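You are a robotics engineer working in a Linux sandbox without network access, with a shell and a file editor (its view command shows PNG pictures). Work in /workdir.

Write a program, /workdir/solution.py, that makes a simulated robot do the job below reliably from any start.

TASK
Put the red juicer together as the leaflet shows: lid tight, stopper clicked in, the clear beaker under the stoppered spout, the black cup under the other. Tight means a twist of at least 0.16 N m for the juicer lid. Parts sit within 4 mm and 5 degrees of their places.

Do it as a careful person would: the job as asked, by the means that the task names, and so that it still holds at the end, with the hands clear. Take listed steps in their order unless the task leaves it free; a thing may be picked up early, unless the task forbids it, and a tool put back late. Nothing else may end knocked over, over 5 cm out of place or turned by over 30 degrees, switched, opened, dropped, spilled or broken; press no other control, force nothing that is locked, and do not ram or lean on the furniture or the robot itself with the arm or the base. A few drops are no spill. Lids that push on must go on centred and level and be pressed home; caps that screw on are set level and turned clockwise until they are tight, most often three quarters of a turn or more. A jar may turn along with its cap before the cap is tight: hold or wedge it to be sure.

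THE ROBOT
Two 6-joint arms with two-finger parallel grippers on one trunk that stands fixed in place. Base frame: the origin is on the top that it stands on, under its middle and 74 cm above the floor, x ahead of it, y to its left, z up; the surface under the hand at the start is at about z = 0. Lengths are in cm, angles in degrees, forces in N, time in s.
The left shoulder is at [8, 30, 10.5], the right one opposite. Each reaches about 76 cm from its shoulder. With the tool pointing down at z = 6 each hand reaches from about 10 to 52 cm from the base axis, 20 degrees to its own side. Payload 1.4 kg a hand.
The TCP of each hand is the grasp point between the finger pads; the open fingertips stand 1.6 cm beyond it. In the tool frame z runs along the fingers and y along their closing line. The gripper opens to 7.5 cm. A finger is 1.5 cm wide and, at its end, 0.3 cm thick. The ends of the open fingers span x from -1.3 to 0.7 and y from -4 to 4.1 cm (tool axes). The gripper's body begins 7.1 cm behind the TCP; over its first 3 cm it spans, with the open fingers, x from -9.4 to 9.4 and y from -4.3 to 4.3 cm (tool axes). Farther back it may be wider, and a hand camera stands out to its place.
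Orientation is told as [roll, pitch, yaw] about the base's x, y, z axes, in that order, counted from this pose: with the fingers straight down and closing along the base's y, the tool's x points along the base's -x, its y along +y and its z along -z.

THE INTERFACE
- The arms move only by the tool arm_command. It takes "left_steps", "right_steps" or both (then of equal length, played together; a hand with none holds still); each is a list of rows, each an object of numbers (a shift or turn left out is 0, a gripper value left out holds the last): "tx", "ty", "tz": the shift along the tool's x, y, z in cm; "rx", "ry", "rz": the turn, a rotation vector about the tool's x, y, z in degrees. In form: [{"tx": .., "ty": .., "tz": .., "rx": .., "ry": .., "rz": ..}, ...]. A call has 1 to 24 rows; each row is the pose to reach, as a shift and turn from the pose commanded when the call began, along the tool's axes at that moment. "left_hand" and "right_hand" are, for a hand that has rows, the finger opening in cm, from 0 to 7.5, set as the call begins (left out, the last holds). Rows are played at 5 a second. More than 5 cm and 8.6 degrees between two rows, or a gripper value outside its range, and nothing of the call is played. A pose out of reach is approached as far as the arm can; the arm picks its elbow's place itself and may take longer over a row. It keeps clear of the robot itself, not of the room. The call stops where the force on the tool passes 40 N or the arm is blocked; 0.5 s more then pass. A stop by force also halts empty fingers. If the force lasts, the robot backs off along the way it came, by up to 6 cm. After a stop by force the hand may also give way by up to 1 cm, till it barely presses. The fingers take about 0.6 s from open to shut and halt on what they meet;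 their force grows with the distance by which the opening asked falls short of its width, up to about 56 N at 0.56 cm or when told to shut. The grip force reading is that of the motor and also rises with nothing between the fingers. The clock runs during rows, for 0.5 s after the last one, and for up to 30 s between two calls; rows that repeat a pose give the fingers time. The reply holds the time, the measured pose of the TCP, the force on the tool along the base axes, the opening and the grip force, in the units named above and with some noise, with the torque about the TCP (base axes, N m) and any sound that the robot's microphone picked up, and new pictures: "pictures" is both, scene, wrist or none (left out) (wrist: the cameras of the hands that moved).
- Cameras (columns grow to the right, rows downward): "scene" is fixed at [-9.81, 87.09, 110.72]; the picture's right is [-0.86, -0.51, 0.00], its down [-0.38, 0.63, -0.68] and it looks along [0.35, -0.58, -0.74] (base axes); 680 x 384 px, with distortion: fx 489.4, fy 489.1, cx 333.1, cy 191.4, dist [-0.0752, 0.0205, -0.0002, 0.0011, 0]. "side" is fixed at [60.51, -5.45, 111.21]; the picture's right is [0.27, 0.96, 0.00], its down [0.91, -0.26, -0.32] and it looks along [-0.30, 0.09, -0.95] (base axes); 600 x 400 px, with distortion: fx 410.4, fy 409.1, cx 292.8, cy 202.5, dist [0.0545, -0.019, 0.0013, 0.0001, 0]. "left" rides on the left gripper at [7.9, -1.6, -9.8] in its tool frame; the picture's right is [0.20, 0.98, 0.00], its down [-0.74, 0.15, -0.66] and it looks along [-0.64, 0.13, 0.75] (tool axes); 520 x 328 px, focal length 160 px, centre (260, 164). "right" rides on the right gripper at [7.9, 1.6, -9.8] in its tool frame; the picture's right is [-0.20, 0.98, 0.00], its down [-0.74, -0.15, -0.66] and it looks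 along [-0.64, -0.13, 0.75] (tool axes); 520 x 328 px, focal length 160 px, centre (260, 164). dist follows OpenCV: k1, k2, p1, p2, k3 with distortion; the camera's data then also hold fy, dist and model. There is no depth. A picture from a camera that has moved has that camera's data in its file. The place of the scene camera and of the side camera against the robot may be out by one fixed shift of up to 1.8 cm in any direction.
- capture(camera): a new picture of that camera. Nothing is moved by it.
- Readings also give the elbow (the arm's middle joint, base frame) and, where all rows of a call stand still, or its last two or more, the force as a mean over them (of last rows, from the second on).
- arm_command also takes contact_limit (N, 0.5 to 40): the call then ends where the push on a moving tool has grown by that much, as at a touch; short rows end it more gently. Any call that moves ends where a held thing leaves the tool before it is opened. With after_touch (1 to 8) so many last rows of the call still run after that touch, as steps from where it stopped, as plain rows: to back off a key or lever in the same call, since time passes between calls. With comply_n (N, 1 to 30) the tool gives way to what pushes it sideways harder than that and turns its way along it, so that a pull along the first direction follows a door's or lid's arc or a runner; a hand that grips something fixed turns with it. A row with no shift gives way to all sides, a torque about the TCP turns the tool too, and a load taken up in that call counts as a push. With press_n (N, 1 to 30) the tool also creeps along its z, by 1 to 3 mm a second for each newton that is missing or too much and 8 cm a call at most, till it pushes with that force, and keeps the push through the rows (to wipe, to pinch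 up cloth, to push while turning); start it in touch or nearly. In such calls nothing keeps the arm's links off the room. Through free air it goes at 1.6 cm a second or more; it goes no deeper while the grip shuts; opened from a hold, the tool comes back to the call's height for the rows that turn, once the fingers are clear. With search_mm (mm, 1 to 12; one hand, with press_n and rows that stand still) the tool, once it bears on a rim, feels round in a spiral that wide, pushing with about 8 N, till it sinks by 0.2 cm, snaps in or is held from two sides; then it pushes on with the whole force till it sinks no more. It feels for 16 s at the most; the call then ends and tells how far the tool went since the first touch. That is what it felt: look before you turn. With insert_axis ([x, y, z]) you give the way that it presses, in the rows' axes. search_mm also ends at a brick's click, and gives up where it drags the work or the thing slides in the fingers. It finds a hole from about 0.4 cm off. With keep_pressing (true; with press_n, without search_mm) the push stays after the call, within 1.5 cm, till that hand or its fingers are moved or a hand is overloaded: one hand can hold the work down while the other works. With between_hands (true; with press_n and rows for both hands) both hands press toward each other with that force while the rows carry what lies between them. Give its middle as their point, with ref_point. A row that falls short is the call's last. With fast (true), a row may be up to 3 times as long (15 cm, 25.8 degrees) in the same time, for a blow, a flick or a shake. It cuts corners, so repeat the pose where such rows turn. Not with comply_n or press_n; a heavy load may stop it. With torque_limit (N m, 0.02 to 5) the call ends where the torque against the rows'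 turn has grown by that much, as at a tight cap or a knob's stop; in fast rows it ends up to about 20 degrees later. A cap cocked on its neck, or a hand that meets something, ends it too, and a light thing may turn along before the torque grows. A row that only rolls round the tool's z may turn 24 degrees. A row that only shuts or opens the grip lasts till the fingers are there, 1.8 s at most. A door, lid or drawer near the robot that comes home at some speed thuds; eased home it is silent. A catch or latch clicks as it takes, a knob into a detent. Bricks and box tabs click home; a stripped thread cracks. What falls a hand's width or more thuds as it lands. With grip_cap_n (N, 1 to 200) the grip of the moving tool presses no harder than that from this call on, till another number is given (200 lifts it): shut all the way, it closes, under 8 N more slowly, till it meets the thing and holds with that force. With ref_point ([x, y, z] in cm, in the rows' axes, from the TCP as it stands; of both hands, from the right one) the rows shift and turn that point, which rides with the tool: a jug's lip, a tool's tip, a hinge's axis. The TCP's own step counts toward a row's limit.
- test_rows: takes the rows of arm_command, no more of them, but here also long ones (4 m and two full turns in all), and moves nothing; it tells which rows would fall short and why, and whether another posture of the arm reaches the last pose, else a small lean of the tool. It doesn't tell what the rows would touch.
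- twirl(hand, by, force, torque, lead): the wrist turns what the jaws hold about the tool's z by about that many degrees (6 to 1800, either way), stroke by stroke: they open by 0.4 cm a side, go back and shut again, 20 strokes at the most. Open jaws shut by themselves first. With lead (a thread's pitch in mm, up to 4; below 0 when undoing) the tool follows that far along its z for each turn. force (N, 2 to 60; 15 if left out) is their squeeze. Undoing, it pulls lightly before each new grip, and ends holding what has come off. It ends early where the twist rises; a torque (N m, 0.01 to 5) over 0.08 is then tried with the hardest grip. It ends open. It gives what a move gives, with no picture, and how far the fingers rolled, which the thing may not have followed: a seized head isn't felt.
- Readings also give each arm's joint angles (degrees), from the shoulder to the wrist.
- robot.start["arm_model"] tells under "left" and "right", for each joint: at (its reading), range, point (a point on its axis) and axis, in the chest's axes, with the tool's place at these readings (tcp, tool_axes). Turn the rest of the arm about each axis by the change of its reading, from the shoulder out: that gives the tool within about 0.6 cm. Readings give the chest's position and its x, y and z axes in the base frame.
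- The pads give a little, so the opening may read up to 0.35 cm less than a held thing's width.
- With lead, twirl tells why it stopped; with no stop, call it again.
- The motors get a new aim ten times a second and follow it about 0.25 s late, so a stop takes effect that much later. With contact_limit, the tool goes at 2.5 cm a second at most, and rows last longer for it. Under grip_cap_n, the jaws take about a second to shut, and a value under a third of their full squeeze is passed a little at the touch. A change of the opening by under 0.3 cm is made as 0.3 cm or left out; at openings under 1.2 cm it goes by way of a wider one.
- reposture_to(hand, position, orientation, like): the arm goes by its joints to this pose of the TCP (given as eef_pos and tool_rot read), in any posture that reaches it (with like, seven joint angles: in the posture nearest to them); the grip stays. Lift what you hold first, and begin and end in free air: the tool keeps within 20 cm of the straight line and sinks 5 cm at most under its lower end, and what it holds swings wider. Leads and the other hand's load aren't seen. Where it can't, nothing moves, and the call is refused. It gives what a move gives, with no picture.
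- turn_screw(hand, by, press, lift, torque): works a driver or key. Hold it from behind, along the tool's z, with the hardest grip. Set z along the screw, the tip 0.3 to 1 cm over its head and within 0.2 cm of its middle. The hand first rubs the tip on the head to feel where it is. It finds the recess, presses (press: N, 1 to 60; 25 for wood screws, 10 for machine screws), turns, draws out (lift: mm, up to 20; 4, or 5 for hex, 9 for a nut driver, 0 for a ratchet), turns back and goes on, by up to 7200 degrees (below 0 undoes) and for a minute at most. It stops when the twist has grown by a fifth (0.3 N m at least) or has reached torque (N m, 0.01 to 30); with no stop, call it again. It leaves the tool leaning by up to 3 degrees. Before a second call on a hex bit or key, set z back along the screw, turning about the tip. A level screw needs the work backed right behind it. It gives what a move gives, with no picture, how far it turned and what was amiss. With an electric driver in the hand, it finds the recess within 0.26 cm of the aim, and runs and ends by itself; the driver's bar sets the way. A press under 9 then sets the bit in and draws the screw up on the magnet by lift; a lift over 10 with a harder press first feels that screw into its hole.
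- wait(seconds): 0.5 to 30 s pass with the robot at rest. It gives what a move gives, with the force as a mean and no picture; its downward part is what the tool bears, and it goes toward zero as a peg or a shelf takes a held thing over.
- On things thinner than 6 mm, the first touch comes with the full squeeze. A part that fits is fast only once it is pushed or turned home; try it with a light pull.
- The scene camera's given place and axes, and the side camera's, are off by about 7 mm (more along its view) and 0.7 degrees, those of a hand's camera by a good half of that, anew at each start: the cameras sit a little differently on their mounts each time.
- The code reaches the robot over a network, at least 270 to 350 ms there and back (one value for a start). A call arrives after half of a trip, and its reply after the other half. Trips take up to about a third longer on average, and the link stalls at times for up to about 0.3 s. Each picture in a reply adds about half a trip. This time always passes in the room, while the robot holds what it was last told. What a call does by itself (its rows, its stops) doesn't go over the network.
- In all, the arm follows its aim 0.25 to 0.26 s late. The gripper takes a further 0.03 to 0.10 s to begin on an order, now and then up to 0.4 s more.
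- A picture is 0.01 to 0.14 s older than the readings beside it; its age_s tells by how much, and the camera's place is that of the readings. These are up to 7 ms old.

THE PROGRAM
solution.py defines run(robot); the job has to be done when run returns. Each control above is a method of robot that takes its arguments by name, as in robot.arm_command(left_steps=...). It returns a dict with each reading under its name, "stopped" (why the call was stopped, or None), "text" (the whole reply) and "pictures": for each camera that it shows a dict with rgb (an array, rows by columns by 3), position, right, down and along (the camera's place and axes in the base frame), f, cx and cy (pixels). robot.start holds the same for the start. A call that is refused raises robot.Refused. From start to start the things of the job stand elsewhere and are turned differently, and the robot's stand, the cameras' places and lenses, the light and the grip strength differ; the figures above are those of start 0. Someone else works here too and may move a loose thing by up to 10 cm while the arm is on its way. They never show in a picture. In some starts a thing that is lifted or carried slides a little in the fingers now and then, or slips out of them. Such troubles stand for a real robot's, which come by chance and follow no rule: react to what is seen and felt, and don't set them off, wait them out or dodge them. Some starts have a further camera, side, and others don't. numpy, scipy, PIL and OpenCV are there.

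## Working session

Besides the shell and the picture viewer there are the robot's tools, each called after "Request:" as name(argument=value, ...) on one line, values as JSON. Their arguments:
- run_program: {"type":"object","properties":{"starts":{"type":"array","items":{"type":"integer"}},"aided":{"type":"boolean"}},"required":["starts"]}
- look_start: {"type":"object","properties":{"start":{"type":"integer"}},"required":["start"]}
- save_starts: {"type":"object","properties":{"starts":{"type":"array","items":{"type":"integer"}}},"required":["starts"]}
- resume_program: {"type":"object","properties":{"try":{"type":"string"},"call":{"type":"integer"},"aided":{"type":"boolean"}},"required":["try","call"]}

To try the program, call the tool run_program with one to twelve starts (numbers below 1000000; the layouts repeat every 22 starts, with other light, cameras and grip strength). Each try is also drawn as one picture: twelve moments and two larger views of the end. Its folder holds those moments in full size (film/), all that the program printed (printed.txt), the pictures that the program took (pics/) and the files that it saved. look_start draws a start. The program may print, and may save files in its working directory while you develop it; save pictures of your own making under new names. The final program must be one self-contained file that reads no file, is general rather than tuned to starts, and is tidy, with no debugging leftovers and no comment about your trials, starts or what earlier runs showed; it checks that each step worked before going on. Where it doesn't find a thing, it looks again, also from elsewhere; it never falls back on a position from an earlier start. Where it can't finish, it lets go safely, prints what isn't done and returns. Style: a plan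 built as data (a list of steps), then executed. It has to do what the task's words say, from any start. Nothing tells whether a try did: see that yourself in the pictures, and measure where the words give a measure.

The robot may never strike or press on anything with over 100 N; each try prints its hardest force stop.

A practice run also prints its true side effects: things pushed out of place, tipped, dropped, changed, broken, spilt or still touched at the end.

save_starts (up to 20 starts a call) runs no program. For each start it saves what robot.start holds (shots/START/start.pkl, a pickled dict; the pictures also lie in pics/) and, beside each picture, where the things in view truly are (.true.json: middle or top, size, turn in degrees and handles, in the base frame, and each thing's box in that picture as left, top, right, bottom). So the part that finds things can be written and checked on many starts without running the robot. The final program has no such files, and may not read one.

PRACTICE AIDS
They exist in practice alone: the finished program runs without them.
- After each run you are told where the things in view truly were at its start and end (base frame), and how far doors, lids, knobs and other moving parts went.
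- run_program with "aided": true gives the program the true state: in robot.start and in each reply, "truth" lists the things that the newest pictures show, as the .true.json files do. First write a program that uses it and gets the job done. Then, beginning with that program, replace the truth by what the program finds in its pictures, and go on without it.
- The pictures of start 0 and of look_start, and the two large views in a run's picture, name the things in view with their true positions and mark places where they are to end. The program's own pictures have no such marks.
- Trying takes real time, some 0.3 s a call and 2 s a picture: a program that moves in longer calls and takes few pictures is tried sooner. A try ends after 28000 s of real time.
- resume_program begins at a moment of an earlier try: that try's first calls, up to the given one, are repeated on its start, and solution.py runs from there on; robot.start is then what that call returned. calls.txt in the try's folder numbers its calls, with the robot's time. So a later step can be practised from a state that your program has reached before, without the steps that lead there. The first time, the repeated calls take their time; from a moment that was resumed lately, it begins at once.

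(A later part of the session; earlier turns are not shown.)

```bash
cd /workdir && cat src/cell.py src/parts.py
```

```text
from itertools import islice
from hands import *
# --- cut ---

# ----------------------------------------------------------------------------------------
# The work cell: both hands, the cameras, and what is known of the parts and of the clutter.
# ----------------------------------------------------------------------------------------

CONFIRMED = 0.5                     # share of a part's expected edges that proves it to be there
CERTAIN = 0.6                       # share that does so where it was not expected
MISSING = 0.35                      # share under which it may have gone
# Tool poses from which the hand's camera looks at the origin.
VANTAGES = np.array([pose(axes=euler("ZY", heading, -tilt) @ TOOL_DOWN @ euler("z", roll)) @ pose((1, 0, -back))
                     for heading in range(0, 360, 20) for tilt in (20, 35, 50, 65)
                     for roll in (-90, 0, 90) for back in (13, 22)])


class Cell:
    def __init__(self, robot):
        self.robot, self.belief = robot, Belief()
        self.hands = [Hand(robot, side, self.belief) for side in SIDES]
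        self.cameras = {name: Frame(self.belief, None, camera_pose(data), spreads(1.2, 0.7))
                        for name, data in robot.start["pictures"].items() if name not in SIDES}
        self.things, self.clutter = {}, cKDTree(np.empty((0, 3)))
        self.screwed = 0.0              # degrees by which the lid has been turned on its thread

    def other(self, hand):
        return self.hands[hand is self.hands[0]]

    def pose_of(self, name):
        """A part's pose; None stands for the table."""
        return self.things[name].pose if name else np.eye(4)

    def scene(self, *without):
        """The poses of the parts, less the named ones and those that ride on them."""
        gone = [self.things[name] for name in without if name in self.things]
        return {name: thing.pose for name, thing in self.things.items() if not thing.rides_on(gone)}

    def less(self, names):
        """The cell as it would be without some loose parts."""
        rest = copy.copy(self)
        rest.things = {name: thing for name, thing in self.things.items() if name not in names}
        return rest

    def loose(self):
        """The parts that stand on the table."""
        return [name for name, thing in self.things.items() if thing.parent is None]

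    def bottom_of(self, name):
        """The part on the table that a part rides on, or that it is."""
        return next((other for other in self.loose() if name not in self.scene(other)), name)

    def put(self, name, on, frame, deviations):
        """Take a part to have this pose in the room, and to rest on another one or on the table."""
        parent = self.things.get(on)
        local = inverse(parent.pose) @ frame if parent else PARTS[name].at_rest(frame)
        if name not in self.things:
            self.things[name] = Frame(self.belief, parent, local, np.zeros(6))
        self.things[name].reset(parent, local, np.zeros(6))
        self.things[name].loosen(deviations)

    # -- seeing ---------------------------------------------------------------------------

    def hide_robot(self, picture, holder=None):
        """Mask the mast and the arms, but for the arm that holds the camera."""
        picture.hide_spheres(np.vstack([MAST_SPHERES] + [
            hand.tool.chain.column if hand is holder else hand.spheres() for hand in self.hands]))
        return picture

    def hand_picture(self, hand, lasting=False):
        """A picture from a hand's camera; a lasting one can still be used once the hand has moved."""
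        picture = self.hide_robot(hand.capture(), hand)
        if lasting:
            if hand.opening > WIDE_OPEN - 0.2:
                hand.check_mount(picture)
            picture.camera = hand.camera.frozen()
        return picture

    def fixed_pictures(self, reply=None):
        """A picture from each fixed camera: a new one, or the one in a reply."""
        return [self.hide_robot(Picture((reply or self.robot.capture(camera=name))["pictures"][name], camera))
                for name, camera in self.cameras.items()]

    def track(self, picture, name):
        """Refine a part's pose from a picture.  Returns how well it shows there; None if out of sight."""
        picture.refresh()
        thing, scene = self.things[name], self.scene()
        outline = Outline.of_part(picture, scene, name)
        if outline.weights.sum() < 6:
            return None
        jacobian = relative_jacobian(thing, picture.camera)
        prior, twist = self.belief.doubt(jacobian) + MODEL_ERROR, np.zeros(6)
        if outline.wander(picture, thing.pose, prior) > 1.5:
            twist = outline.search(picture, thing.pose, prior)
            outline = Outline.of_part(picture, {**scene, name: twisted(thing.pose, twist)}, name)
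            if outline.weights.sum() < 6:
                return 0.0
        twist, posterior, agreement = outline.fit(picture, thing.pose, prior, twist)
        if agreement > CONFIRMED and twist @ np.linalg.solve(prior, twist) < 40:
            self.belief.update(jacobian, prior, twist, posterior)
            return agreement
        return min(agreement, CONFIRMED)

    def confirms(self, picture, name):
        return (self.track(picture, name) or 0) > CONFIRMED

    def study(self, picture, within=45):
        """Track the parts near a camera, those that look largest first; returns how well each shows."""
        distances = {name: np.linalg.norm(apply(frame, PARTS[name].middle) - picture.eye[:3, 3])
                     for name, frame in self.scene().items()}
        names = sorted(distances, key=lambda name: distances[name] / PARTS[name].span)
        agreements = {name: self.track(picture, name) for name in names if distances[name] < within}
        return {name: agreement for name, agreement in agreements.items() if agreement is not None}

    def look(self, hand, name=None):
        """Look with a hand's camera; returns the parts that it confirms.  A named one is searched for."""
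        picture = self.hand_picture(hand)
        seen = {part for part, agreement in self.study(picture).items() if agreement > CONFIRMED}

        def nearby():
            self.things[name].loosen(spreads(0.6, 5))
            return self.track(picture, name) or 0

        if name and name not in seen and self.belief.tried(nearby, CERTAIN) > CERTAIN:
            seen.add(name)
        return seen

    def find(self, name, pictures, bar=MISSING, toppled=False):
        """Search the table for a part whose outline shows better than a bar.  Returns whether it was found."""
        known = self.pose_of(name) if name in self.things else None
        rests = [picture.without(self.scene(name)) for picture in pictures]
        pictures = sorted(pictures, key=Picture.slack)

        def showing(frame):
            self.put(name, None, frame, spreads(pictures[0].slack() + 0.8, 6))
            agreements = [self.track(picture, name) for picture in pictures]
            agreements = [agreement for agreement in agreements if agreement is not None]
            return np.mean(agreements) if agreements and np.percentile(agreements, 75) > CONFIRMED else 0

        frames = likeliest(islice(candidates(rests, name, known), 3), 3)
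        if toppled:
            frames += likeliest((option for heading in range(0, 360, 15)
                                 for option in islice(candidates(rests, name, known, heading), 1)), 8)
            frames.sort(key=lambda frame: -self.belief.tried(partial(showing, frame)))
        for frame in frames:
            if self.belief.tried(partial(showing, frame), bar) > bar:
                return True
            if known is None:
                self.things.pop(name)
        return False

    def map_clutter(self, pictures):
        """Carve out what else stands on the table.  Where the arms stand and park, there is known to be room."""
        points = clutter_points(pictures, self.scene())
        arms = np.vstack([hand.spheres(mirrored(PARKED, hand.side)) for hand in self.hands])
        feet = np.array([hand.tool.chain.foot for hand in self.hands])
        self.clutter = cKDTree(points[((cdist(points, arms[:, :3]) - arms[:, 3]).min(1) > 4.5)
                                      & (cdist(points[:, :2], feet[:, :2]).min(1) > 12)])

    def review(self):
        """Check the table with the fixed cameras, and follow up the parts that have been moved."""
        pictures = self.fixed_pictures()
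        reports = [self.study(picture, np.inf) for picture in pictures]
        for name in self.loose():
            if max((report[name] for report in reports if name in report), default=1) < MISSING:
                self.find(name, pictures)

    def views(self, point, count=3, name=None, square_to=np.zeros(3)):
        """Yield new pictures of a point, or of the part that is there, each time from another side.

        The line of sight is kept square to a direction, where one is given.
        """
        earlier = []
        for _ in range(count):
            options = [(*self.vantage(hand, point, name, earlier, square_to), hand)
                       for hand in self.hands if not hand.load]
            cost, target, hand = min(options, key=lambda option: option[0])
            if np.isinf(cost):
                return
            if not self.other(hand).load:
                self.park(self.other(hand))
            self.travel(hand, target, WIDE_OPEN)
            earlier.append(unit(hand.camera.pose[:3, 3] - point))
            yield [self.hand_picture(hand, lasting=True), *self.fixed_pictures()]

    def vantage(self, hand, point, name, earlier, square_to):
        """The cost and the pose of a hand's best view of a point, away from the earlier lines of sight."""
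        space, tools = self.space(hand, parked=not self.other(hand).load), shifted(VANTAGES, point)
        tools = tools[tools[:, 2, 3] > 16]
        eyes = apply(tools, hand.mount[None, :3, 3])[:, 0]
        line, sights = np.insert(np.linspace(point, eyes, 10, axis=1), 3, 1.5, axis=-1), unit(eyes - point)
        blocked = np.clip(1 - self.space(hand, self.scene(name)).gaps_to_things(line) / 2, 0, 1).mean(1)
        repeated = (sights @ np.reshape(earlier, (-1, 3)).T).max(1, initial=0.5)
        cost = (space.strain(tools[:, None], WIDE_OPEN, 2) + np.linalg.norm(eyes - point, axis=1) / 4
                + 8 * np.abs(sights[:, 2] - 0.65) + 60 * np.abs(sights @ square_to) + 40 * blocked + 20 * repeated)
        return cost.min(), tools[cost.argmin()]

    def sight_post(self):
        """Take the base's yaw anew from a view in line with its post; from the sides it is off by a degree."""
        base = self.things["base"]
        for fresh in self.views(apply(base.pose, PARTS["base"].middle), 1, "base", base.pose[:3, 0]):
            base.loosen(spreads(0, 3))
            self.track(fresh[0], "base")

    def measure(self, name):
        """Find the exact place of a part beside the base: where three views together show its edges best."""
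        thing, base, pictures = self.things[name], self.things["base"], []
        base.loosen(spreads(0.1, 1))
        for fresh in self.views(apply(thing.pose, PARTS[name].middle), 3, name):
            for picture in fresh:
                self.less([name]).study(picture, np.inf)
            pictures.append(fresh[0])
        self.sight_post()
        for step in (0.1, 0.025):
            shifts, support = step * np.mgrid[-15:16, -15:16, :1].reshape(3, -1).T, 0
            for picture in pictures:
                picture.refresh()
                outline = Outline.of_part(picture, self.scene(), name, 2)
                support += outline.support(picture, thing.pose, shifts) if len(outline.points) else 0
            thing.reset(base, inverse(base.pose) @ thing.pose @ pose(shifts[np.argmax(support)]), spreads(0.01, 0.1))
        thing.ride_on(None)
        if max((self.track(picture, name) or 0 for picture in pictures), default=0) < MISSING:
            self.locate(name)
            raise Failure(f"the {name} does not show where it was set down")

    def locate(self, name):
        """Find a part that is not where it was thought to be."""
        place, pictures = self.pose_of(name)[:3, 3] * (1, 1, 0), []
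        for fresh in self.views(place + PARTS[name].middle, 3, name):
            for picture in fresh:
                self.study(picture)
            pictures = [picture for picture in pictures if picture.camera not in self.cameras.values()] + fresh
            if self.find(name, pictures, 0.7) or self.find(name, pictures, toppled=not PARTS[name].period):
                return
        raise Failure(f"the {name} is not to be found on the table")

    # -- moving ---------------------------------------------------------------------------

    def space(self, hand, scene=None, parked=False):
        """The room for one hand, with the other one where it is or parked."""
        other = self.other(hand)
        spheres = other.spheres(mirrored(PARKED, other.side) if parked else None)
        return Space(hand.tool.true_chain(), self.scene() if scene is None else scene, self.clutter, spheres,
                     hand.mishaps)

    def travel(self, hand, target, opening=None):
        """Take the hand through free air to a pose."""
        for _ in range(3):
            space = self.space(hand, self.scene(hand.load))
            load = hand.load and (hand.load, self.things[hand.load].local)
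            postures = space.path(hand.joints, space.chain.solve(target), max(hand.opening, opening or 0), load)
            if postures is None:
                break
            hand.swing(postures, opening=opening)
            if hand.is_at(target, spreads(2.5, 10)):
                return
        raise Failure(f"the {hand.side} hand has no free way")

    def park(self, hand):
        target = hand.tool.true_chain().forward(mirrored(PARKED, hand.side))[0]
        if np.linalg.norm(target[:3, 3] - hand.pose[:3, 3]) > 4:
            self.travel(hand, target)
from dataclasses import dataclass
from functools import cached_property
from scipy.spatial import cKDTree
from geometry import *
# --- cut ---

# ----------------------------------------------------------------------------------------
# The juicer's parts.  Each has its origin on its axis, at its foot.  On the base and the
# drum the post and its fork lie along +y, the juice spout along -x, the pulp spout along +x.
# ----------------------------------------------------------------------------------------


@dataclass(frozen=True)
class Paint:
    """Red, green and blue as shares of the table's brightness, and how widely they vary."""
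    colour: tuple
    shading: float          # in the logarithm of the brightness
    tinge: float            # in each colour's share of the brightness
    opacity: float = 1.0


BLACK, BROWN = Paint((0.25, 0.25, 0.25), 0.7, 0.1), Paint((0.31, 0.26, 0.23), 0.6, 0.1)
RED, ORANGE = Paint((0.55, 0.19, 0.19), 0.45, 0.42), Paint((0.62, 0.44, 0.24), 0.4, 0.22)
GREEN, STEEL = Paint((0.45, 0.7, 0.31), 0.45, 0.15), Paint((0.62, 0.64, 0.66), 0.6, 0.06)
MESH, TABLE = Paint((0.5, 0.46, 0.43), 0.35, 0.12), Paint((0.9, 0.9, 0.9), 0.25, 0.06)
SMOKE, HAZE = (Paint((0.69, 0.66, 0.635), 0.17, 0.028, opacity) for opacity in (0.14, 0.45))
FROST = Paint((0.8, 0.82, 0.81), 0.12, 0.022, 0.45)


@dataclass
class Grip:
    """A pinch across a knob (radius 0) or across the wall of a rim."""
    radius: float
    height: float
    width: float
    opening: float
    depth: float            # from the fingertips back to the pinched point
    force: float = 200.0
    flare: float = 0.0      # degrees by which the wall leans outward

    @property
    def point(self):
        """The pinched point, in the tool's axes."""
        return np.array([0.2, 0, FINGERTIP - self.depth])

    def poses(self, headings, tilt):
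        """Tool poses in the part's frame; a rim is pinched on either side of the heading."""
        axes = euler("y", -tilt) @ TOOL_DOWN
        sides = (-self.radius, self.radius) if self.radius else (0.0,)
        pinches = [pose((0, side, self.height), euler("x", -np.sign(side) * self.flare) @ axes) for side in sides]
        return np.concatenate([standing(yaw=headings) @ pinch @ pose(-self.point) for pinch in pinches])


class Part:
    """A shape to recognise and keep clear of; its look repeats every `period` degrees (0: round)."""

    def __init__(self, solids, grip=None, period=0):
        self.solids, self.grip, self.period = solids, grip, period
        points = thinned(np.vstack([solid.surface(0.15) for solid in solids]), 0.2)
        self.tree = cKDTree(points, leafsize=48, compact_nodes=False, balanced_tree=False)
        self.skin = thinned(points, 1.4)
        self.height, self.radius = points[:, 2].max(), np.hypot(*points[:, :2].T).max()
        self.middle = UP * self.height / 2
        self.span = np.linalg.norm(points - self.middle, axis=1).max()

    @cached_property
    def lying(self):
        """Its pose when it lies on its side, with its middle over the origin and its top toward +x."""
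        points = self.tree.data
        section = np.c_[np.hypot(*points[:, :2].T), points[:, 2]]
        faces = ConvexHull(np.vstack([section, section * (-1, 1)])).equations
        across, along, offset = max(faces[faces[:, 0] > 0.6], key=lambda face: face @ (0, points[:, 2].mean(), 1))
        return pose((-across * self.height / 2, 0, -offset), euler("y", np.degrees(np.arctan2(across, -along))))

    def resting(self, heading):
        """Its pose on the table's origin: lying toward a heading, or upright for None."""
        return np.eye(4) if heading is None else standing(yaw=heading) @ self.lying

    def at_rest(self, frame):
        """The pose of rest on the table that is nearest to a given pose."""
        if is_toppled(frame):
            heading = np.degrees(np.arctan2(frame[1, 2], frame[0, 2]))
            return standing(*apply(frame, self.middle)[:2]) @ self.resting(heading)
        return standing(*frame[:2, 3], 0, yaw_of(frame))


def ring(paint, inner, outer, bottom, top):
    return Lathe(paint, (inner, bottom), (outer, bottom), (outer, top), (inner, top), (inner, bottom))


def slab(paint, yaw, thickness, *section):
    """A plate that stands along a radius, from (radius, height) pairs."""
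    corners = [(radius, side * thickness / 2, height) for radius, height in section for side in (-1, 1)]
    return Hull(paint, corners @ euler("z", yaw).T)


FINGERTIP = 1.6
SOCKET = (-9.22, 0.0, 3.54)
PARTS = {
    "base": Part([
        rounded_prism(RED, 2.53, (5.95, 0), (6.15, 3), (6.15, 7), (5.89, 11.17)),
        rounded_prism(BLACK, 2.53, (5.89, 11.17), (5.85, 12.26), (5.65, 12.46), (2, 12.73)),
        Hull(BLACK, [(side * x, y, z) for side in (-1, 1) for x, y, z in
                     [(x, y, z) for x, y in ((1.19, 7.11), (1.42, 7.34), (1.42, 9.04), (1.19, 9.27))
                      for z in (0, 17.5)] + [(1.02, 7.51, 17.96), (1.02, 8.87, 17.96)]]),
        box(BLACK, (-1.12, 1.12), (5.5, 7.3), (0, 11.9)),
        box(BLACK, (-1.1, 1.1), (-6.39, -6), (2.54, 6.5)),
        Lathe(STEEL, (1.28, 12.86), (0.5, 12.96)),
        Lathe(STEEL, (0.5, 13), (0.5, 14.8), (0, 15.3), rough=1)], period=360),
    "drum": Part([
        ring(BLACK, 6.39, 6.54, 0, 0.74),
        Lathe(SMOKE, (6.39, 0.7), (6.39, 7.45)),
        Lathe(SMOKE, (6.15, 0.3), (6.15, 7.45), rough=1),
        Lathe(BLACK, (0, 6.2), (1.08, 6.2), (1.08, 10.78), (0, 10.78),
              frame=pose((0, 0, 1.16), euler("y", -90))),
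        Lathe(BLACK, (1.04, 2), (1.04, SOCKET[2]), (0, SOCKET[2]), frame=standing(SOCKET[0])),
        box(BLACK, (6.2, 10.36), (-1.61, 1.61), (0.19, 2.17)),
        box(BLACK, (1.59, 2.0), (6.1, 8.58), (0.31, 4.4)),
        box(BLACK, (-2.0, -1.59), (6.1, 8.58), (0.31, 4.4))],
        Grip(6.28, 6.5, 0.25, 2.4, 1.4), period=360),
    "wiper": Part([
        ring(BLACK, 5.53, 5.96, 0, 0.42), ring(BLACK, 3.07, 3.7, 0, 0.5), ring(BLACK, 4.24, 4.59, 3.8, 4.95),
        *(box(BLACK, (3.1, 5.6), (-0.3, 0.3), (0, 0.42), yaw) for yaw in range(45, 360, 90)),
        *(slab(BLACK, yaw, 0.57, (3.51, 0.5), (3.84, 0.5), (4.29, 3.9), (4.62, 3.9)) for yaw in range(45, 360, 90)),
        *(slab(GREEN, yaw, 0.3, (4.17, 0.4), (5.94, 0.4), (5.94, 3.5), (4.5, 4.2)) for yaw in (45, 225))],
        Grip(4.42, 4.55, 0.35, 2.0, 0.7), period=180),
    "strainer": Part([
        Lathe(ORANGE, (3.75, 4.54), (4.06, 4.54), (4.1, 6.28), (3.85, 6.28), (3.75, 4.54)),
        Lathe(ORANGE, (2.67, 0), (2.95, 0), (3.05, 0.77), (2.82, 0.77), (2.67, 0)),
        Lathe(MESH, (2.75, 0.7), (3.85, 4.55), rough=1)],
        Grip(3.96, 5.85, 0.25, 2.0, 0.7)),
    "auger": Part([
        Lathe(BROWN, (0, 0), (2.34, 0), (2.36, 0.45)),
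        Lathe(BROWN, (2.36, 0.45), (3.13, 5.06), (1.09, 6), rough=0.2),
        Lathe(BROWN, (1.09, 6), (1.06, 7.28), (0, 7.28))],
        Grip(0, 6.85, 2.15, 4.5, 0.8, 25)),
    "lid": Part([
        ring(BLACK, 6.8, 6.93, 0, 1.21),
        Lathe(HAZE, (6.7, 0), (6.7, 1.25), (2.49, 2), rough=1),
        Lathe(HAZE, (2.49, 2), (2.49, 7.41)),
        Lathe(SMOKE, (2.25, 2), (2.25, 7.41), rough=1),
        Lathe(SMOKE, (2.49, 5.05), (2.85, 5.05), (2.85, 5.4), (2.49, 5.4), rough=1)],
        Grip(0, 5.4, 5.7, 7.5, 1.3)),
    "hopper": Part([
        Lathe(RED, (2.7, 0), (2.87, 0), (2.87, 2.05), (5.38, 3.93), (5.5, 5.1), (5.3, 5.1), (5.2, 4.0),
              (2.6, 2.1), (2.7, 0))],
        Grip(5.37, 4.75, 0.2, 1.8, 0.7)),
    "pusher": Part([
        Lathe(BLACK, (0, 0), (1.9, 0), (2.09, 5.01), (2.43, 5.01), (2.43, 5.48), (1.32, 5.48), (1.26, 8.84),
              (0, 8.84))],
        Grip(0, 7.6, 2.55, 5.0, 1.3)),
    "stopper": Part([
        Lathe(GREEN, (0, 0), (0.65, 0), (0.65, 1.19), (1.15, 1.19), (1.15, 2.42), (0, 2.42))],
        Grip(0, 1.95, 2.3, 4.5, 0.7)),
    "beaker": Part([
        Lathe(FROST, (0, 0), (2.95, 0), (3.49, 10.47))],
        Grip(3.36, 9.7, 0.2, 2.0, 1.2, 30, flare=2.8)),
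    "cup": Part([
        Lathe(BLACK, (0, 0), (2.95, 0), (3.49, 10.47), (3.3, 10.47))],
        Grip(3.36, 9.7, 0.2, 2.0, 1.2, 30, flare=2.8)),
}
```

```bash
cd /workdir && cat tools/harness.py && cat tools/kinsim.py && cat tools/ks.sh && cat tools/stub.py
```

```text
"""Dev wrapper: logs to dev.txt, overlays, checkpoints.  go(robot, resume=(run,step), upto=N)"""
import os
for k in('OPENBLAS_NUM_THREADS','OMP_NUM_THREADS'): os.environ[k]='1'
from dev import *
cv2.setNumThreads(1)
import job,handling,cell as cellmod,hands,traceback,functools,resource
from job import *
MODS=[job,handling,cellmod,hands]
class Proxy:
    def __init__(s,robot,n=0): s.r=robot;s.start=robot.start;s.n=n;s.truth={};s.t=0;s.note(robot.start);s.Refused=robot.Refused;s.log=[];s.last={}
    def note(s,r):
        for t in r.get('truth',[]) or []: s.truth[t['name']]=t
        s.fresh={t['name'] for t in r.get('truth',[]) or []};s.t=r.get('time_s',s.t)
    def __getattr__(s,k):
        if k.startswith('__') or k=='r': raise AttributeError(k)
        def f(**kw):
            r=getattr(s.r,k)(**kw);s.n+=1;s.note(r)
            if 'time_s' in r: s.last=r
            if r.get('stopped'): print('  STOP #%d'%s.n,r['stopped'])
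            for x in r:
                if 'heard' in x or 'reach' in x: print('  NOTE #%d'%s.n,x,r[x])
            s.log.append((s.n,k,kw,{a:b for a,b in r.items() if a not in('pictures','text')}));return r
        return f
    def __getstate__(s): return dict(n=s.n,truth=s.truth,start=s.start,log=[],t=s.t,last={},fresh=set())
C=None
def fm(a,n=1): return '('+' '.join('%.*f'%(n,x) for x in np.ravel(a))+')'
def overlay(c,p,tag,ag):
    im=cv2.resize(np.uint8(np.clip(p.image*.8,0,1)**.7*255),None,fx=1.5,fy=1.5,interpolation=cv2.INTER_CUBIC);sc=c.scene();p.refresh()
    for n in ag:
        o=Outline.of_part(p,sc,n,7)
        if len(o.points):
            for q in (o.seen(p,sc[n])[0]+.5)*1.5-.5: cv2.circle(im,np.int32(q*4),3,(0,255,255) if ag[n]>CONFIRMED else (255,0,255),-1,cv2.LINE_AA,2)
    if p.size[0]==520: im=np.ascontiguousarray(im[::-1,::-1])
    cv2.putText(im,tag,(5,18),0,.55,(255,255,0));cv2.imwrite('ov_%s.jpg'%tag.split()[0],im[...,::-1],[1,88])
INV={v:k for k,v in NAMES.items()}
def rel(c,n,ref):
    """estimated and true pose of n in ref"""
    R=c.robot;T=true_poses(R.truth.values(),99)
    if n not in T or ref not in T or n not in c.things or ref not in c.things: return ''
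    a=inverse(T[ref])@T[n];b=inverse(c.pose_of(ref))@c.pose_of(n);P=PARTS[n].period
    mid=apply(b,PARTS[n].middle)[:2]-apply(a,PARTS[n].middle)[:2] if n not in OFF else (b-a)[:2,3]
    return '%s%s true%s%s t%s err%s%s t%.0f'%(n[:3],'' if INV[n] in R.fresh else '?',fm(a[:3,3]),' y%.0f'%wrapped(yaw_of(a),P) if P else '',R.truth[INV[n]]['tilt'],fm([*mid,b[2,3]-a[2,3]]),' y%.0f'%wrapped(yaw_of(b)-yaw_of(a),P) if P else '',tilt_of(b))
def patch(owner,name,before=None,after=None):
    f=getattr(owner,name)
    @functools.wraps(f)
    def g(*a,**k):
        if before: before(*a,**k)
        r=f(*a,**k)
        if after: after(r,*a,**k)
        return r
    setattr(owner,name,g)
    if owner in MODS:
        for m in MODS:
            if getattr(m,name,None) is f: setattr(m,name,g)
def N(): return '#%d'%C.robot.n
def studied(ag,c,p,within=0):
    c.nl=getattr(c,'nl',0)+1;held=[h.load for h in c.hands if h.load]
    print('  L%d %s'%(c.nl,N()),' '.join('%s%.0f'%(n[:3],100*a) for n,a in ag.items()),*['| '+rel(c,n,'base') for n in held or [n for n in getattr(c,'watch',()) if n in ag]]);overlay(c,p,'%03d %s'%(c.nl,N()),ag)
patch(Cell,'study',after=studied)
def found(r,c,name,pics,bar=0,toppled=False):
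    if (not r and bar<.4) or C.step: print('  find',N(),name,bar,toppled,r,fm(apply(c.pose_of(name),PARTS[name].middle))+' tilt%.0f'%tilt_of(c.pose_of(name)) if r else '','true',fm(C.robot.truth[INV[name]]['centre']) if INV[name] in C.robot.truth else '','cpu%.0f'%time.process_time())
patch(Cell,'find',after=found)
patch(Cell,'measure',after=lambda r,c,n:print('  measured',N(),rel(c,n,'base'),'est',fm(seat_offset(c,n)[:2,3],2),'baseyaw%.1f'%wrapped(yaw_of(c.pose_of('base'))-c.robot.truth['juicer base']['yaw'])))
patch(handling,'nudge',lambda c,n,a:print('  nudge',N(),n,fm(a[:2],2)))
patch(handling,'grasp',after=lambda r,c,h,n:n in('beaker','cup') and print('  grasp',h.side,'closing',fm((inverse(c.pose_of('base'))@h.pose)[:2,1]),'at',fm((inverse(c.pose_of('base'))@h.pose)[:2,3]),'tilt%.0f'%(180-tilt_of(h.pose))))
patch(Cell,'locate',lambda c,n:print('  locate',N(),n))
patch(handling,'transfer',lambda c,n,h,g,s:print(' transfer',N(),n,h.side,'tilt%.0f'%(180-tilt_of(g)),'from',fm(c.pose_of(n)[:3,3],0),'to',s.on or fm(s.local[:2,3],0)))
patch(handling,'put_aside',lambda c,n,a:print(' aside',N(),n))
patch(handling,'inspect',after=lambda r,c,h,n,g:print('  inspected',N(),rel(c,n,'base')))
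patch(handling,'squeeze',after=lambda r,h,g,n:print('  squeeze',N(),n,h.opening))
patch(handling,'let_go',lambda c:print(' let_go',N()))
patch(job,'best_course',after=lambda r,c:print('  best_course','stay' if r is None else '%d%s'%(sum(wrapped(yaw_of(b)-yaw_of(a)) for a,b in zip(r,r[1:])),fm((r[-1]-r[0])[:2,3],0)),'base',fm(c.pose_of('base')[:2,3]),'%.0f'%yaw_of(c.pose_of('base')),'cpu%.0f'%time.process_time()))
patch(handling,'reach',lambda c,h,n,g,o:n in('base','lid') and print('  reach',N(),n,h.side,'tilt%.0f'%(180-tilt_of(g))))
patch(job,'wind_up',after=lambda r,*a:print('  wind_up',N(),r))
patch(job,'best_pinch',after=lambda r,c:print('  pinch',N(),r[0].side,'dip%.0f'%(tilt_of(r[1])-90),'heading%.0f'%np.degrees(np.arctan2(r[1][1,2],r[1][0,2]))))
patch(Hand,'set_fingers',after=lambda r,h,o,f=0:o==0 and C.step==10 and print('  fingers',N(),f,h.opening))
def force(h): return fm(C.robot.last.get(h.side+'_force',[0]),0)
def lowered(r,p,floor,*a): print('  lower',N(),'h%.2f floor%.1f'%(p.height(),floor),'off',fm((p.thing.pose-p.goal(p.yaw))[:2,3],2),'F',force(p.hand))
patch(Placing,'lower',after=lowered)
for nm in('aim_again','find_key','sinks'): patch(Placing,nm,after=lambda r,p,*a,nm=nm:print('  ',nm,N(),'h%.2f'%p.height()))
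patch(Hand,'feel_round',after=lambda r,h,mm:print('  feel',N(),mm,[(k,v) for k,v in C.robot.last.items() if not k.startswith(('left_','right_','chest','time','text','truth','pict','left j','right j')) and v]))
def pathed(r,sp,*a):
    if r is None: pickle.dump((sp,a),open('nopath%d.pkl'%C.robot.n,'wb'));print('  nopath',N())
patch(Space,'path',after=pathed)
patch(Space,'escape',after=lambda r,*a:print('  escape',N(),len(r)))
import fcntl,ctypes,gc
LOCK=[]
def lock(c,*a,**k_):
    while not c.step and not LOCK:
        for k in range(2):
            f=open('/tmp/survey%d.lock'%k,'w')
            try: fcntl.flock(f,fcntl.LOCK_EX|fcntl.LOCK_NB);LOCK.append(f);return
            except OSError: f.close()
        time.sleep(1)
patch(Cell,'find',lock)
def status(c,args):
    gc.collect();ctypes.CDLL('libc.so.6').malloc_trim(0)
    while LOCK: LOCK.pop().close()
    for n in (args or ['base'])[:1]:
        if n!='base': print('   =',rel(c,n,'base'))
def final(c):
    R=c.robot
    for cam in ('scene','side'): R.capture(camera=cam)
    T=true_poses(R.truth.values(),99)
    if 'base' not in T: return
    whole=assembled(np.eye(4));whole['beaker']=standing(-10.8);out=[]
    for n in SEATS:
        if n not in T: out.append(n+'?');continue
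        on=SEATS[n].on if SEATS[n].on in T else 'base';d=inverse(whole[n])@whole[on]@inverse(T[on])@T[n];P=PARTS[n].period;y=wrapped(yaw_of(d),P) if P else 0;t=R.truth[INV[n]]['tilt']
        bad=np.linalg.norm(d[:3,3])>.39 or abs(y)>4 or t>4 or (n=='lid' and d[2,3]>-.1)
        out.append(('!!' if bad else '')+n[:3]+(fm(d[:3,3])+'y%.0f t%d'%(y,t) if bad else '%.2f'%np.linalg.norm(d[:3,3])))
    print('FINAL',' '.join(out))
def go(robot,resume=None,upto=None,plan=None,side=True,fix=None):
    global C
    t0=time.time();first=0;out=sys.stdout;sys.stdout=open('dev.txt','w',1);plan=(plan or job.PLAN)[:upto]
    if resume:
        c=pickle.load(open(glob.glob('/workdir/runs/%s*/ck%d.pkl'%resume)[0],'rb'));R=c.robot;R.r=robot;R.Refused=robot.Refused;first=resume[1];c.__dict__.setdefault('screwed',0)
    else:
        R=Proxy(robot)
        if not side: R.start={**R.start,'pictures':{k:v for k,v in R.start['pictures'].items() if k!='side'}}
        c=Cell(R)
    C=c;res='done'
    if fix: fix(c)
    stamp=lambda:'call %d sim%.0f real%.0f cpu%.0f'%(R.n,R.t,time.time()-t0,time.process_time())
    try:
        for k,step in list(enumerate(plan))[first:]:
            c.step=k;pickle.dump(c,open('ck%d.pkl'%k,'wb'));print('STEP',k,step[1].__name__,*step[2:],stamp())
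            if not job.carry_out(c,*step):
                res='GAVE UP at %d %s'%(k,step[0]);break
            status(c,step[2:])
        else: pickle.dump(c,open('ck%d.pkl'%len(plan),'wb'))
    except Exception: traceback.print_exc(file=sys.stdout);res='CRASH'
    try: final(c)
    except Exception: traceback.print_exc(file=sys.stdout)
    print('END',res,stamp(),'MB%d'%(resource.getrusage(0).ru_maxrss/1024))
    pickle.dump(R.log,open('log.pkl','wb'));sys.stdout=out;print(res)
"""Kinematic play-through of the real job code, with paths: kinsim.py [-v] [-m seed] layout|RUN:step ..."""
import os
for k in('OPENBLAS_NUM_THREADS','OMP_NUM_THREADS'): os.environ[k]='1'
from dev import *
import job,handling,hands,cell as cellmod,io,contextlib,traceback
from job import *
class Proxy: pass
class U(pickle.Unpickler):
    def find_class(s,m,n): return Proxy if n=='Proxy' else super().find_class(m,n)
def layout(k):
    fs=[f for f in sorted(glob.glob('/workdir/runs/02[1-9]_start*/ck1.pkl')+glob.glob('/workdir/runs/0[3-9]*_start*/ck1.pkl')) if int(f.split('start')[1].split('/')[0])%22==k]
    return fs
def loadck(f):
    c=U(open(f,'rb')).load();c.__dict__.setdefault('screwed',0)
    for h in c.hands: h.__dict__.setdefault('mishaps',[])
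    P=c.clutter.data;A=np.vstack([h.spheres(mirrored(PARKED,h.side)) for h in c.hands]);c.clutter=cKDTree(P[(cdist(P,A[:,:3])-A[:,3]).min(1)>4.5])
    return c
def fm(a,n=0): return '('+' '.join('%.*f'%(n,x) for x in np.ravel(a))+')'
LOG=[];V=False
def log(s):
    LOG.append(s)
    if V: print(s,file=sys.stderr,flush=True)
def command(h,readings,origin,opening=None,**o):
    r=h.aim@inverse(origin)@np.array(readings)[-1];h.tool.reading=h.aim=pose(r[:3,3],rotation(turn_of(r)))
    if opening is not None: h.opening=opening
    return False
def fake():
    Hand.command=command
    Cell.look=lambda c,h,n=None:set(c.things);Cell.review=lambda c:None
    def squeeze(h,g,n): h.opening=g.width
    def inspect(c,h,n,gs): c.put(n,*gs[0])
    handling.squeeze=job.squeeze=squeeze;handling.inspect=job.inspect=inspect
    def insert(p): p.hand.glide(p.tool(max(p.floor(),0)*UP))
    Placing.insert=Placing.set_down=insert;job.TOLERANCES=(-1,.3,.3);Cell.measure=lambda c,n:None;Placing.aim_again=lambda p,r:None
    def wind(h): return 1
    job.wind_up=wind
    sf=Hand.set_fingers
    def setf(h,o,force=200):
        sf(h,o,force)
        if o==0: h.opening=4.8;h.sounds='snap'
    Hand.set_fingers=setf
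    fo=Hand.follow
    def follow(h,poses,**o):
        fo(h,poses);return 'torque_limit' in o and C.screwed>200
    Hand.follow=follow
    tr=handling.transfer
    def transfer(c,n,h,g,s):
        log('%s:%s%.0f%s'%(n[:3],h.side[0],180-tilt_of(g),'' if s.on else '>'+fm(s.local[:2,3])));tr(c,n,h,g,s)
    handling.transfer=job.transfer=transfer
    bt=job.best_course
    def best_course(c):
        t0=time.process_time();r=bt(c);log('stay' if r is None else 'move%d%s(t%.0f)'%(sum(wrapped(yaw_of(b)-yaw_of(a)) for a,b in zip(r,r[1:])),fm((r[-1]-r[0])[:2,3]),time.process_time()-t0));return r
    job.best_course=best_course
    pa=Space.path
    def path(sp,*a):
        t0=time.process_time();r=pa(sp,*a);t=time.process_time()-t0
        if r is None: pickle.dump((sp,a),open('/tmp/nopath_%s.pkl'%TAG,'wb'));log('NOPATH')
        elif t>2: log('~%.0f'%t)
        return r
    Space.path=path
def play(c,first=1):
    global C;C=c;LOG.clear();t0=time.process_time();res='ok'
    for k,step in list(enumerate(job.PLAN))[first:]:
        out=io.StringIO();pickle.dump(c,open('/tmp/ks_%s_%d.pkl'%(TAG,k),'wb'))
        with contextlib.redirect_stdout(out): ok=job.carry_out(c,*step)
        for l in dict.fromkeys(out.getvalue().splitlines()): log('['+l.split(': ')[-1]+']')
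        if not ok: res='FAIL%d'%k;break
    return '%s t%.0f '%(res,time.process_time()-t0)+' '.join(LOG)
def shake(c,seed):
    """move the base and two parts a little, as another start's estimate or a co-worker would"""
    rng=np.random.default_rng(seed)
    for n in rng.choice([n for n in c.things if n!='base'],2,replace=False):
        for _ in range(50):
            F=shifted(c.pose_of(n),np.r_[rng.uniform(-7,7,2),0])@standing(yaw=rng.uniform(-20,20));P=apply(F,PARTS[n].skin)
            others=np.vstack([apply(f,PARTS[m].skin) for m,f in c.scene(n).items()]+[c.clutter.data]+[h.tool.chain.column[:,:3]+(5,0,0) for h in c.hands])
            if cKDTree(others[:,:2]).query(P[:,:2])[0].min()>2.5 and 12<F[0,3]<54: c.put(n,None,F,SNUG);break
    c.put('base',None,twisted(c.pose_of('base'),np.r_[rng.normal(size=2)*.3,0,0,0,rng.normal()*.02]),SNUG)
if __name__=='__main__':
    fake();args=sys.argv[1:];seed=None
    if '-v' in args: V=True;args.remove('-v')
    if '-m' in args: i=args.index('-m');seed=int(args[i+1]);del args[i:i+2]
    for a in args:
        TAG=a.replace(':','_').replace('/','')
        try:
            if ':' in a: run,k=a.split(':');c=loadck('/workdir/runs/%s/ck%s.pkl'%(run,k));k=int(k)
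            else: fs=layout(int(a));c=loadck(fs[-1] if seed is None else fs[seed%len(fs)]);k=1
            if seed is not None: shake(c,seed*100+int(a))
            print(a,play(c,k),flush=True)
        except Exception: print(a,'CRASH',' '.join(LOG));traceback.print_exc()
#!/bin/bash
# ks.sh "opts" a b c ... : kinsim on two cores
o=$1; shift; printf '%s\n' "$@" | xargs -P2 -n1 /workdir/tools/py /workdir/tools/kinsim.py $o 2>/tmp/ks.err | sort -n | cut -c1-${W:-330}
import sys; sys.path.insert(0,'/workdir/tools')
from harness import go
def run(robot): go(robot)
```

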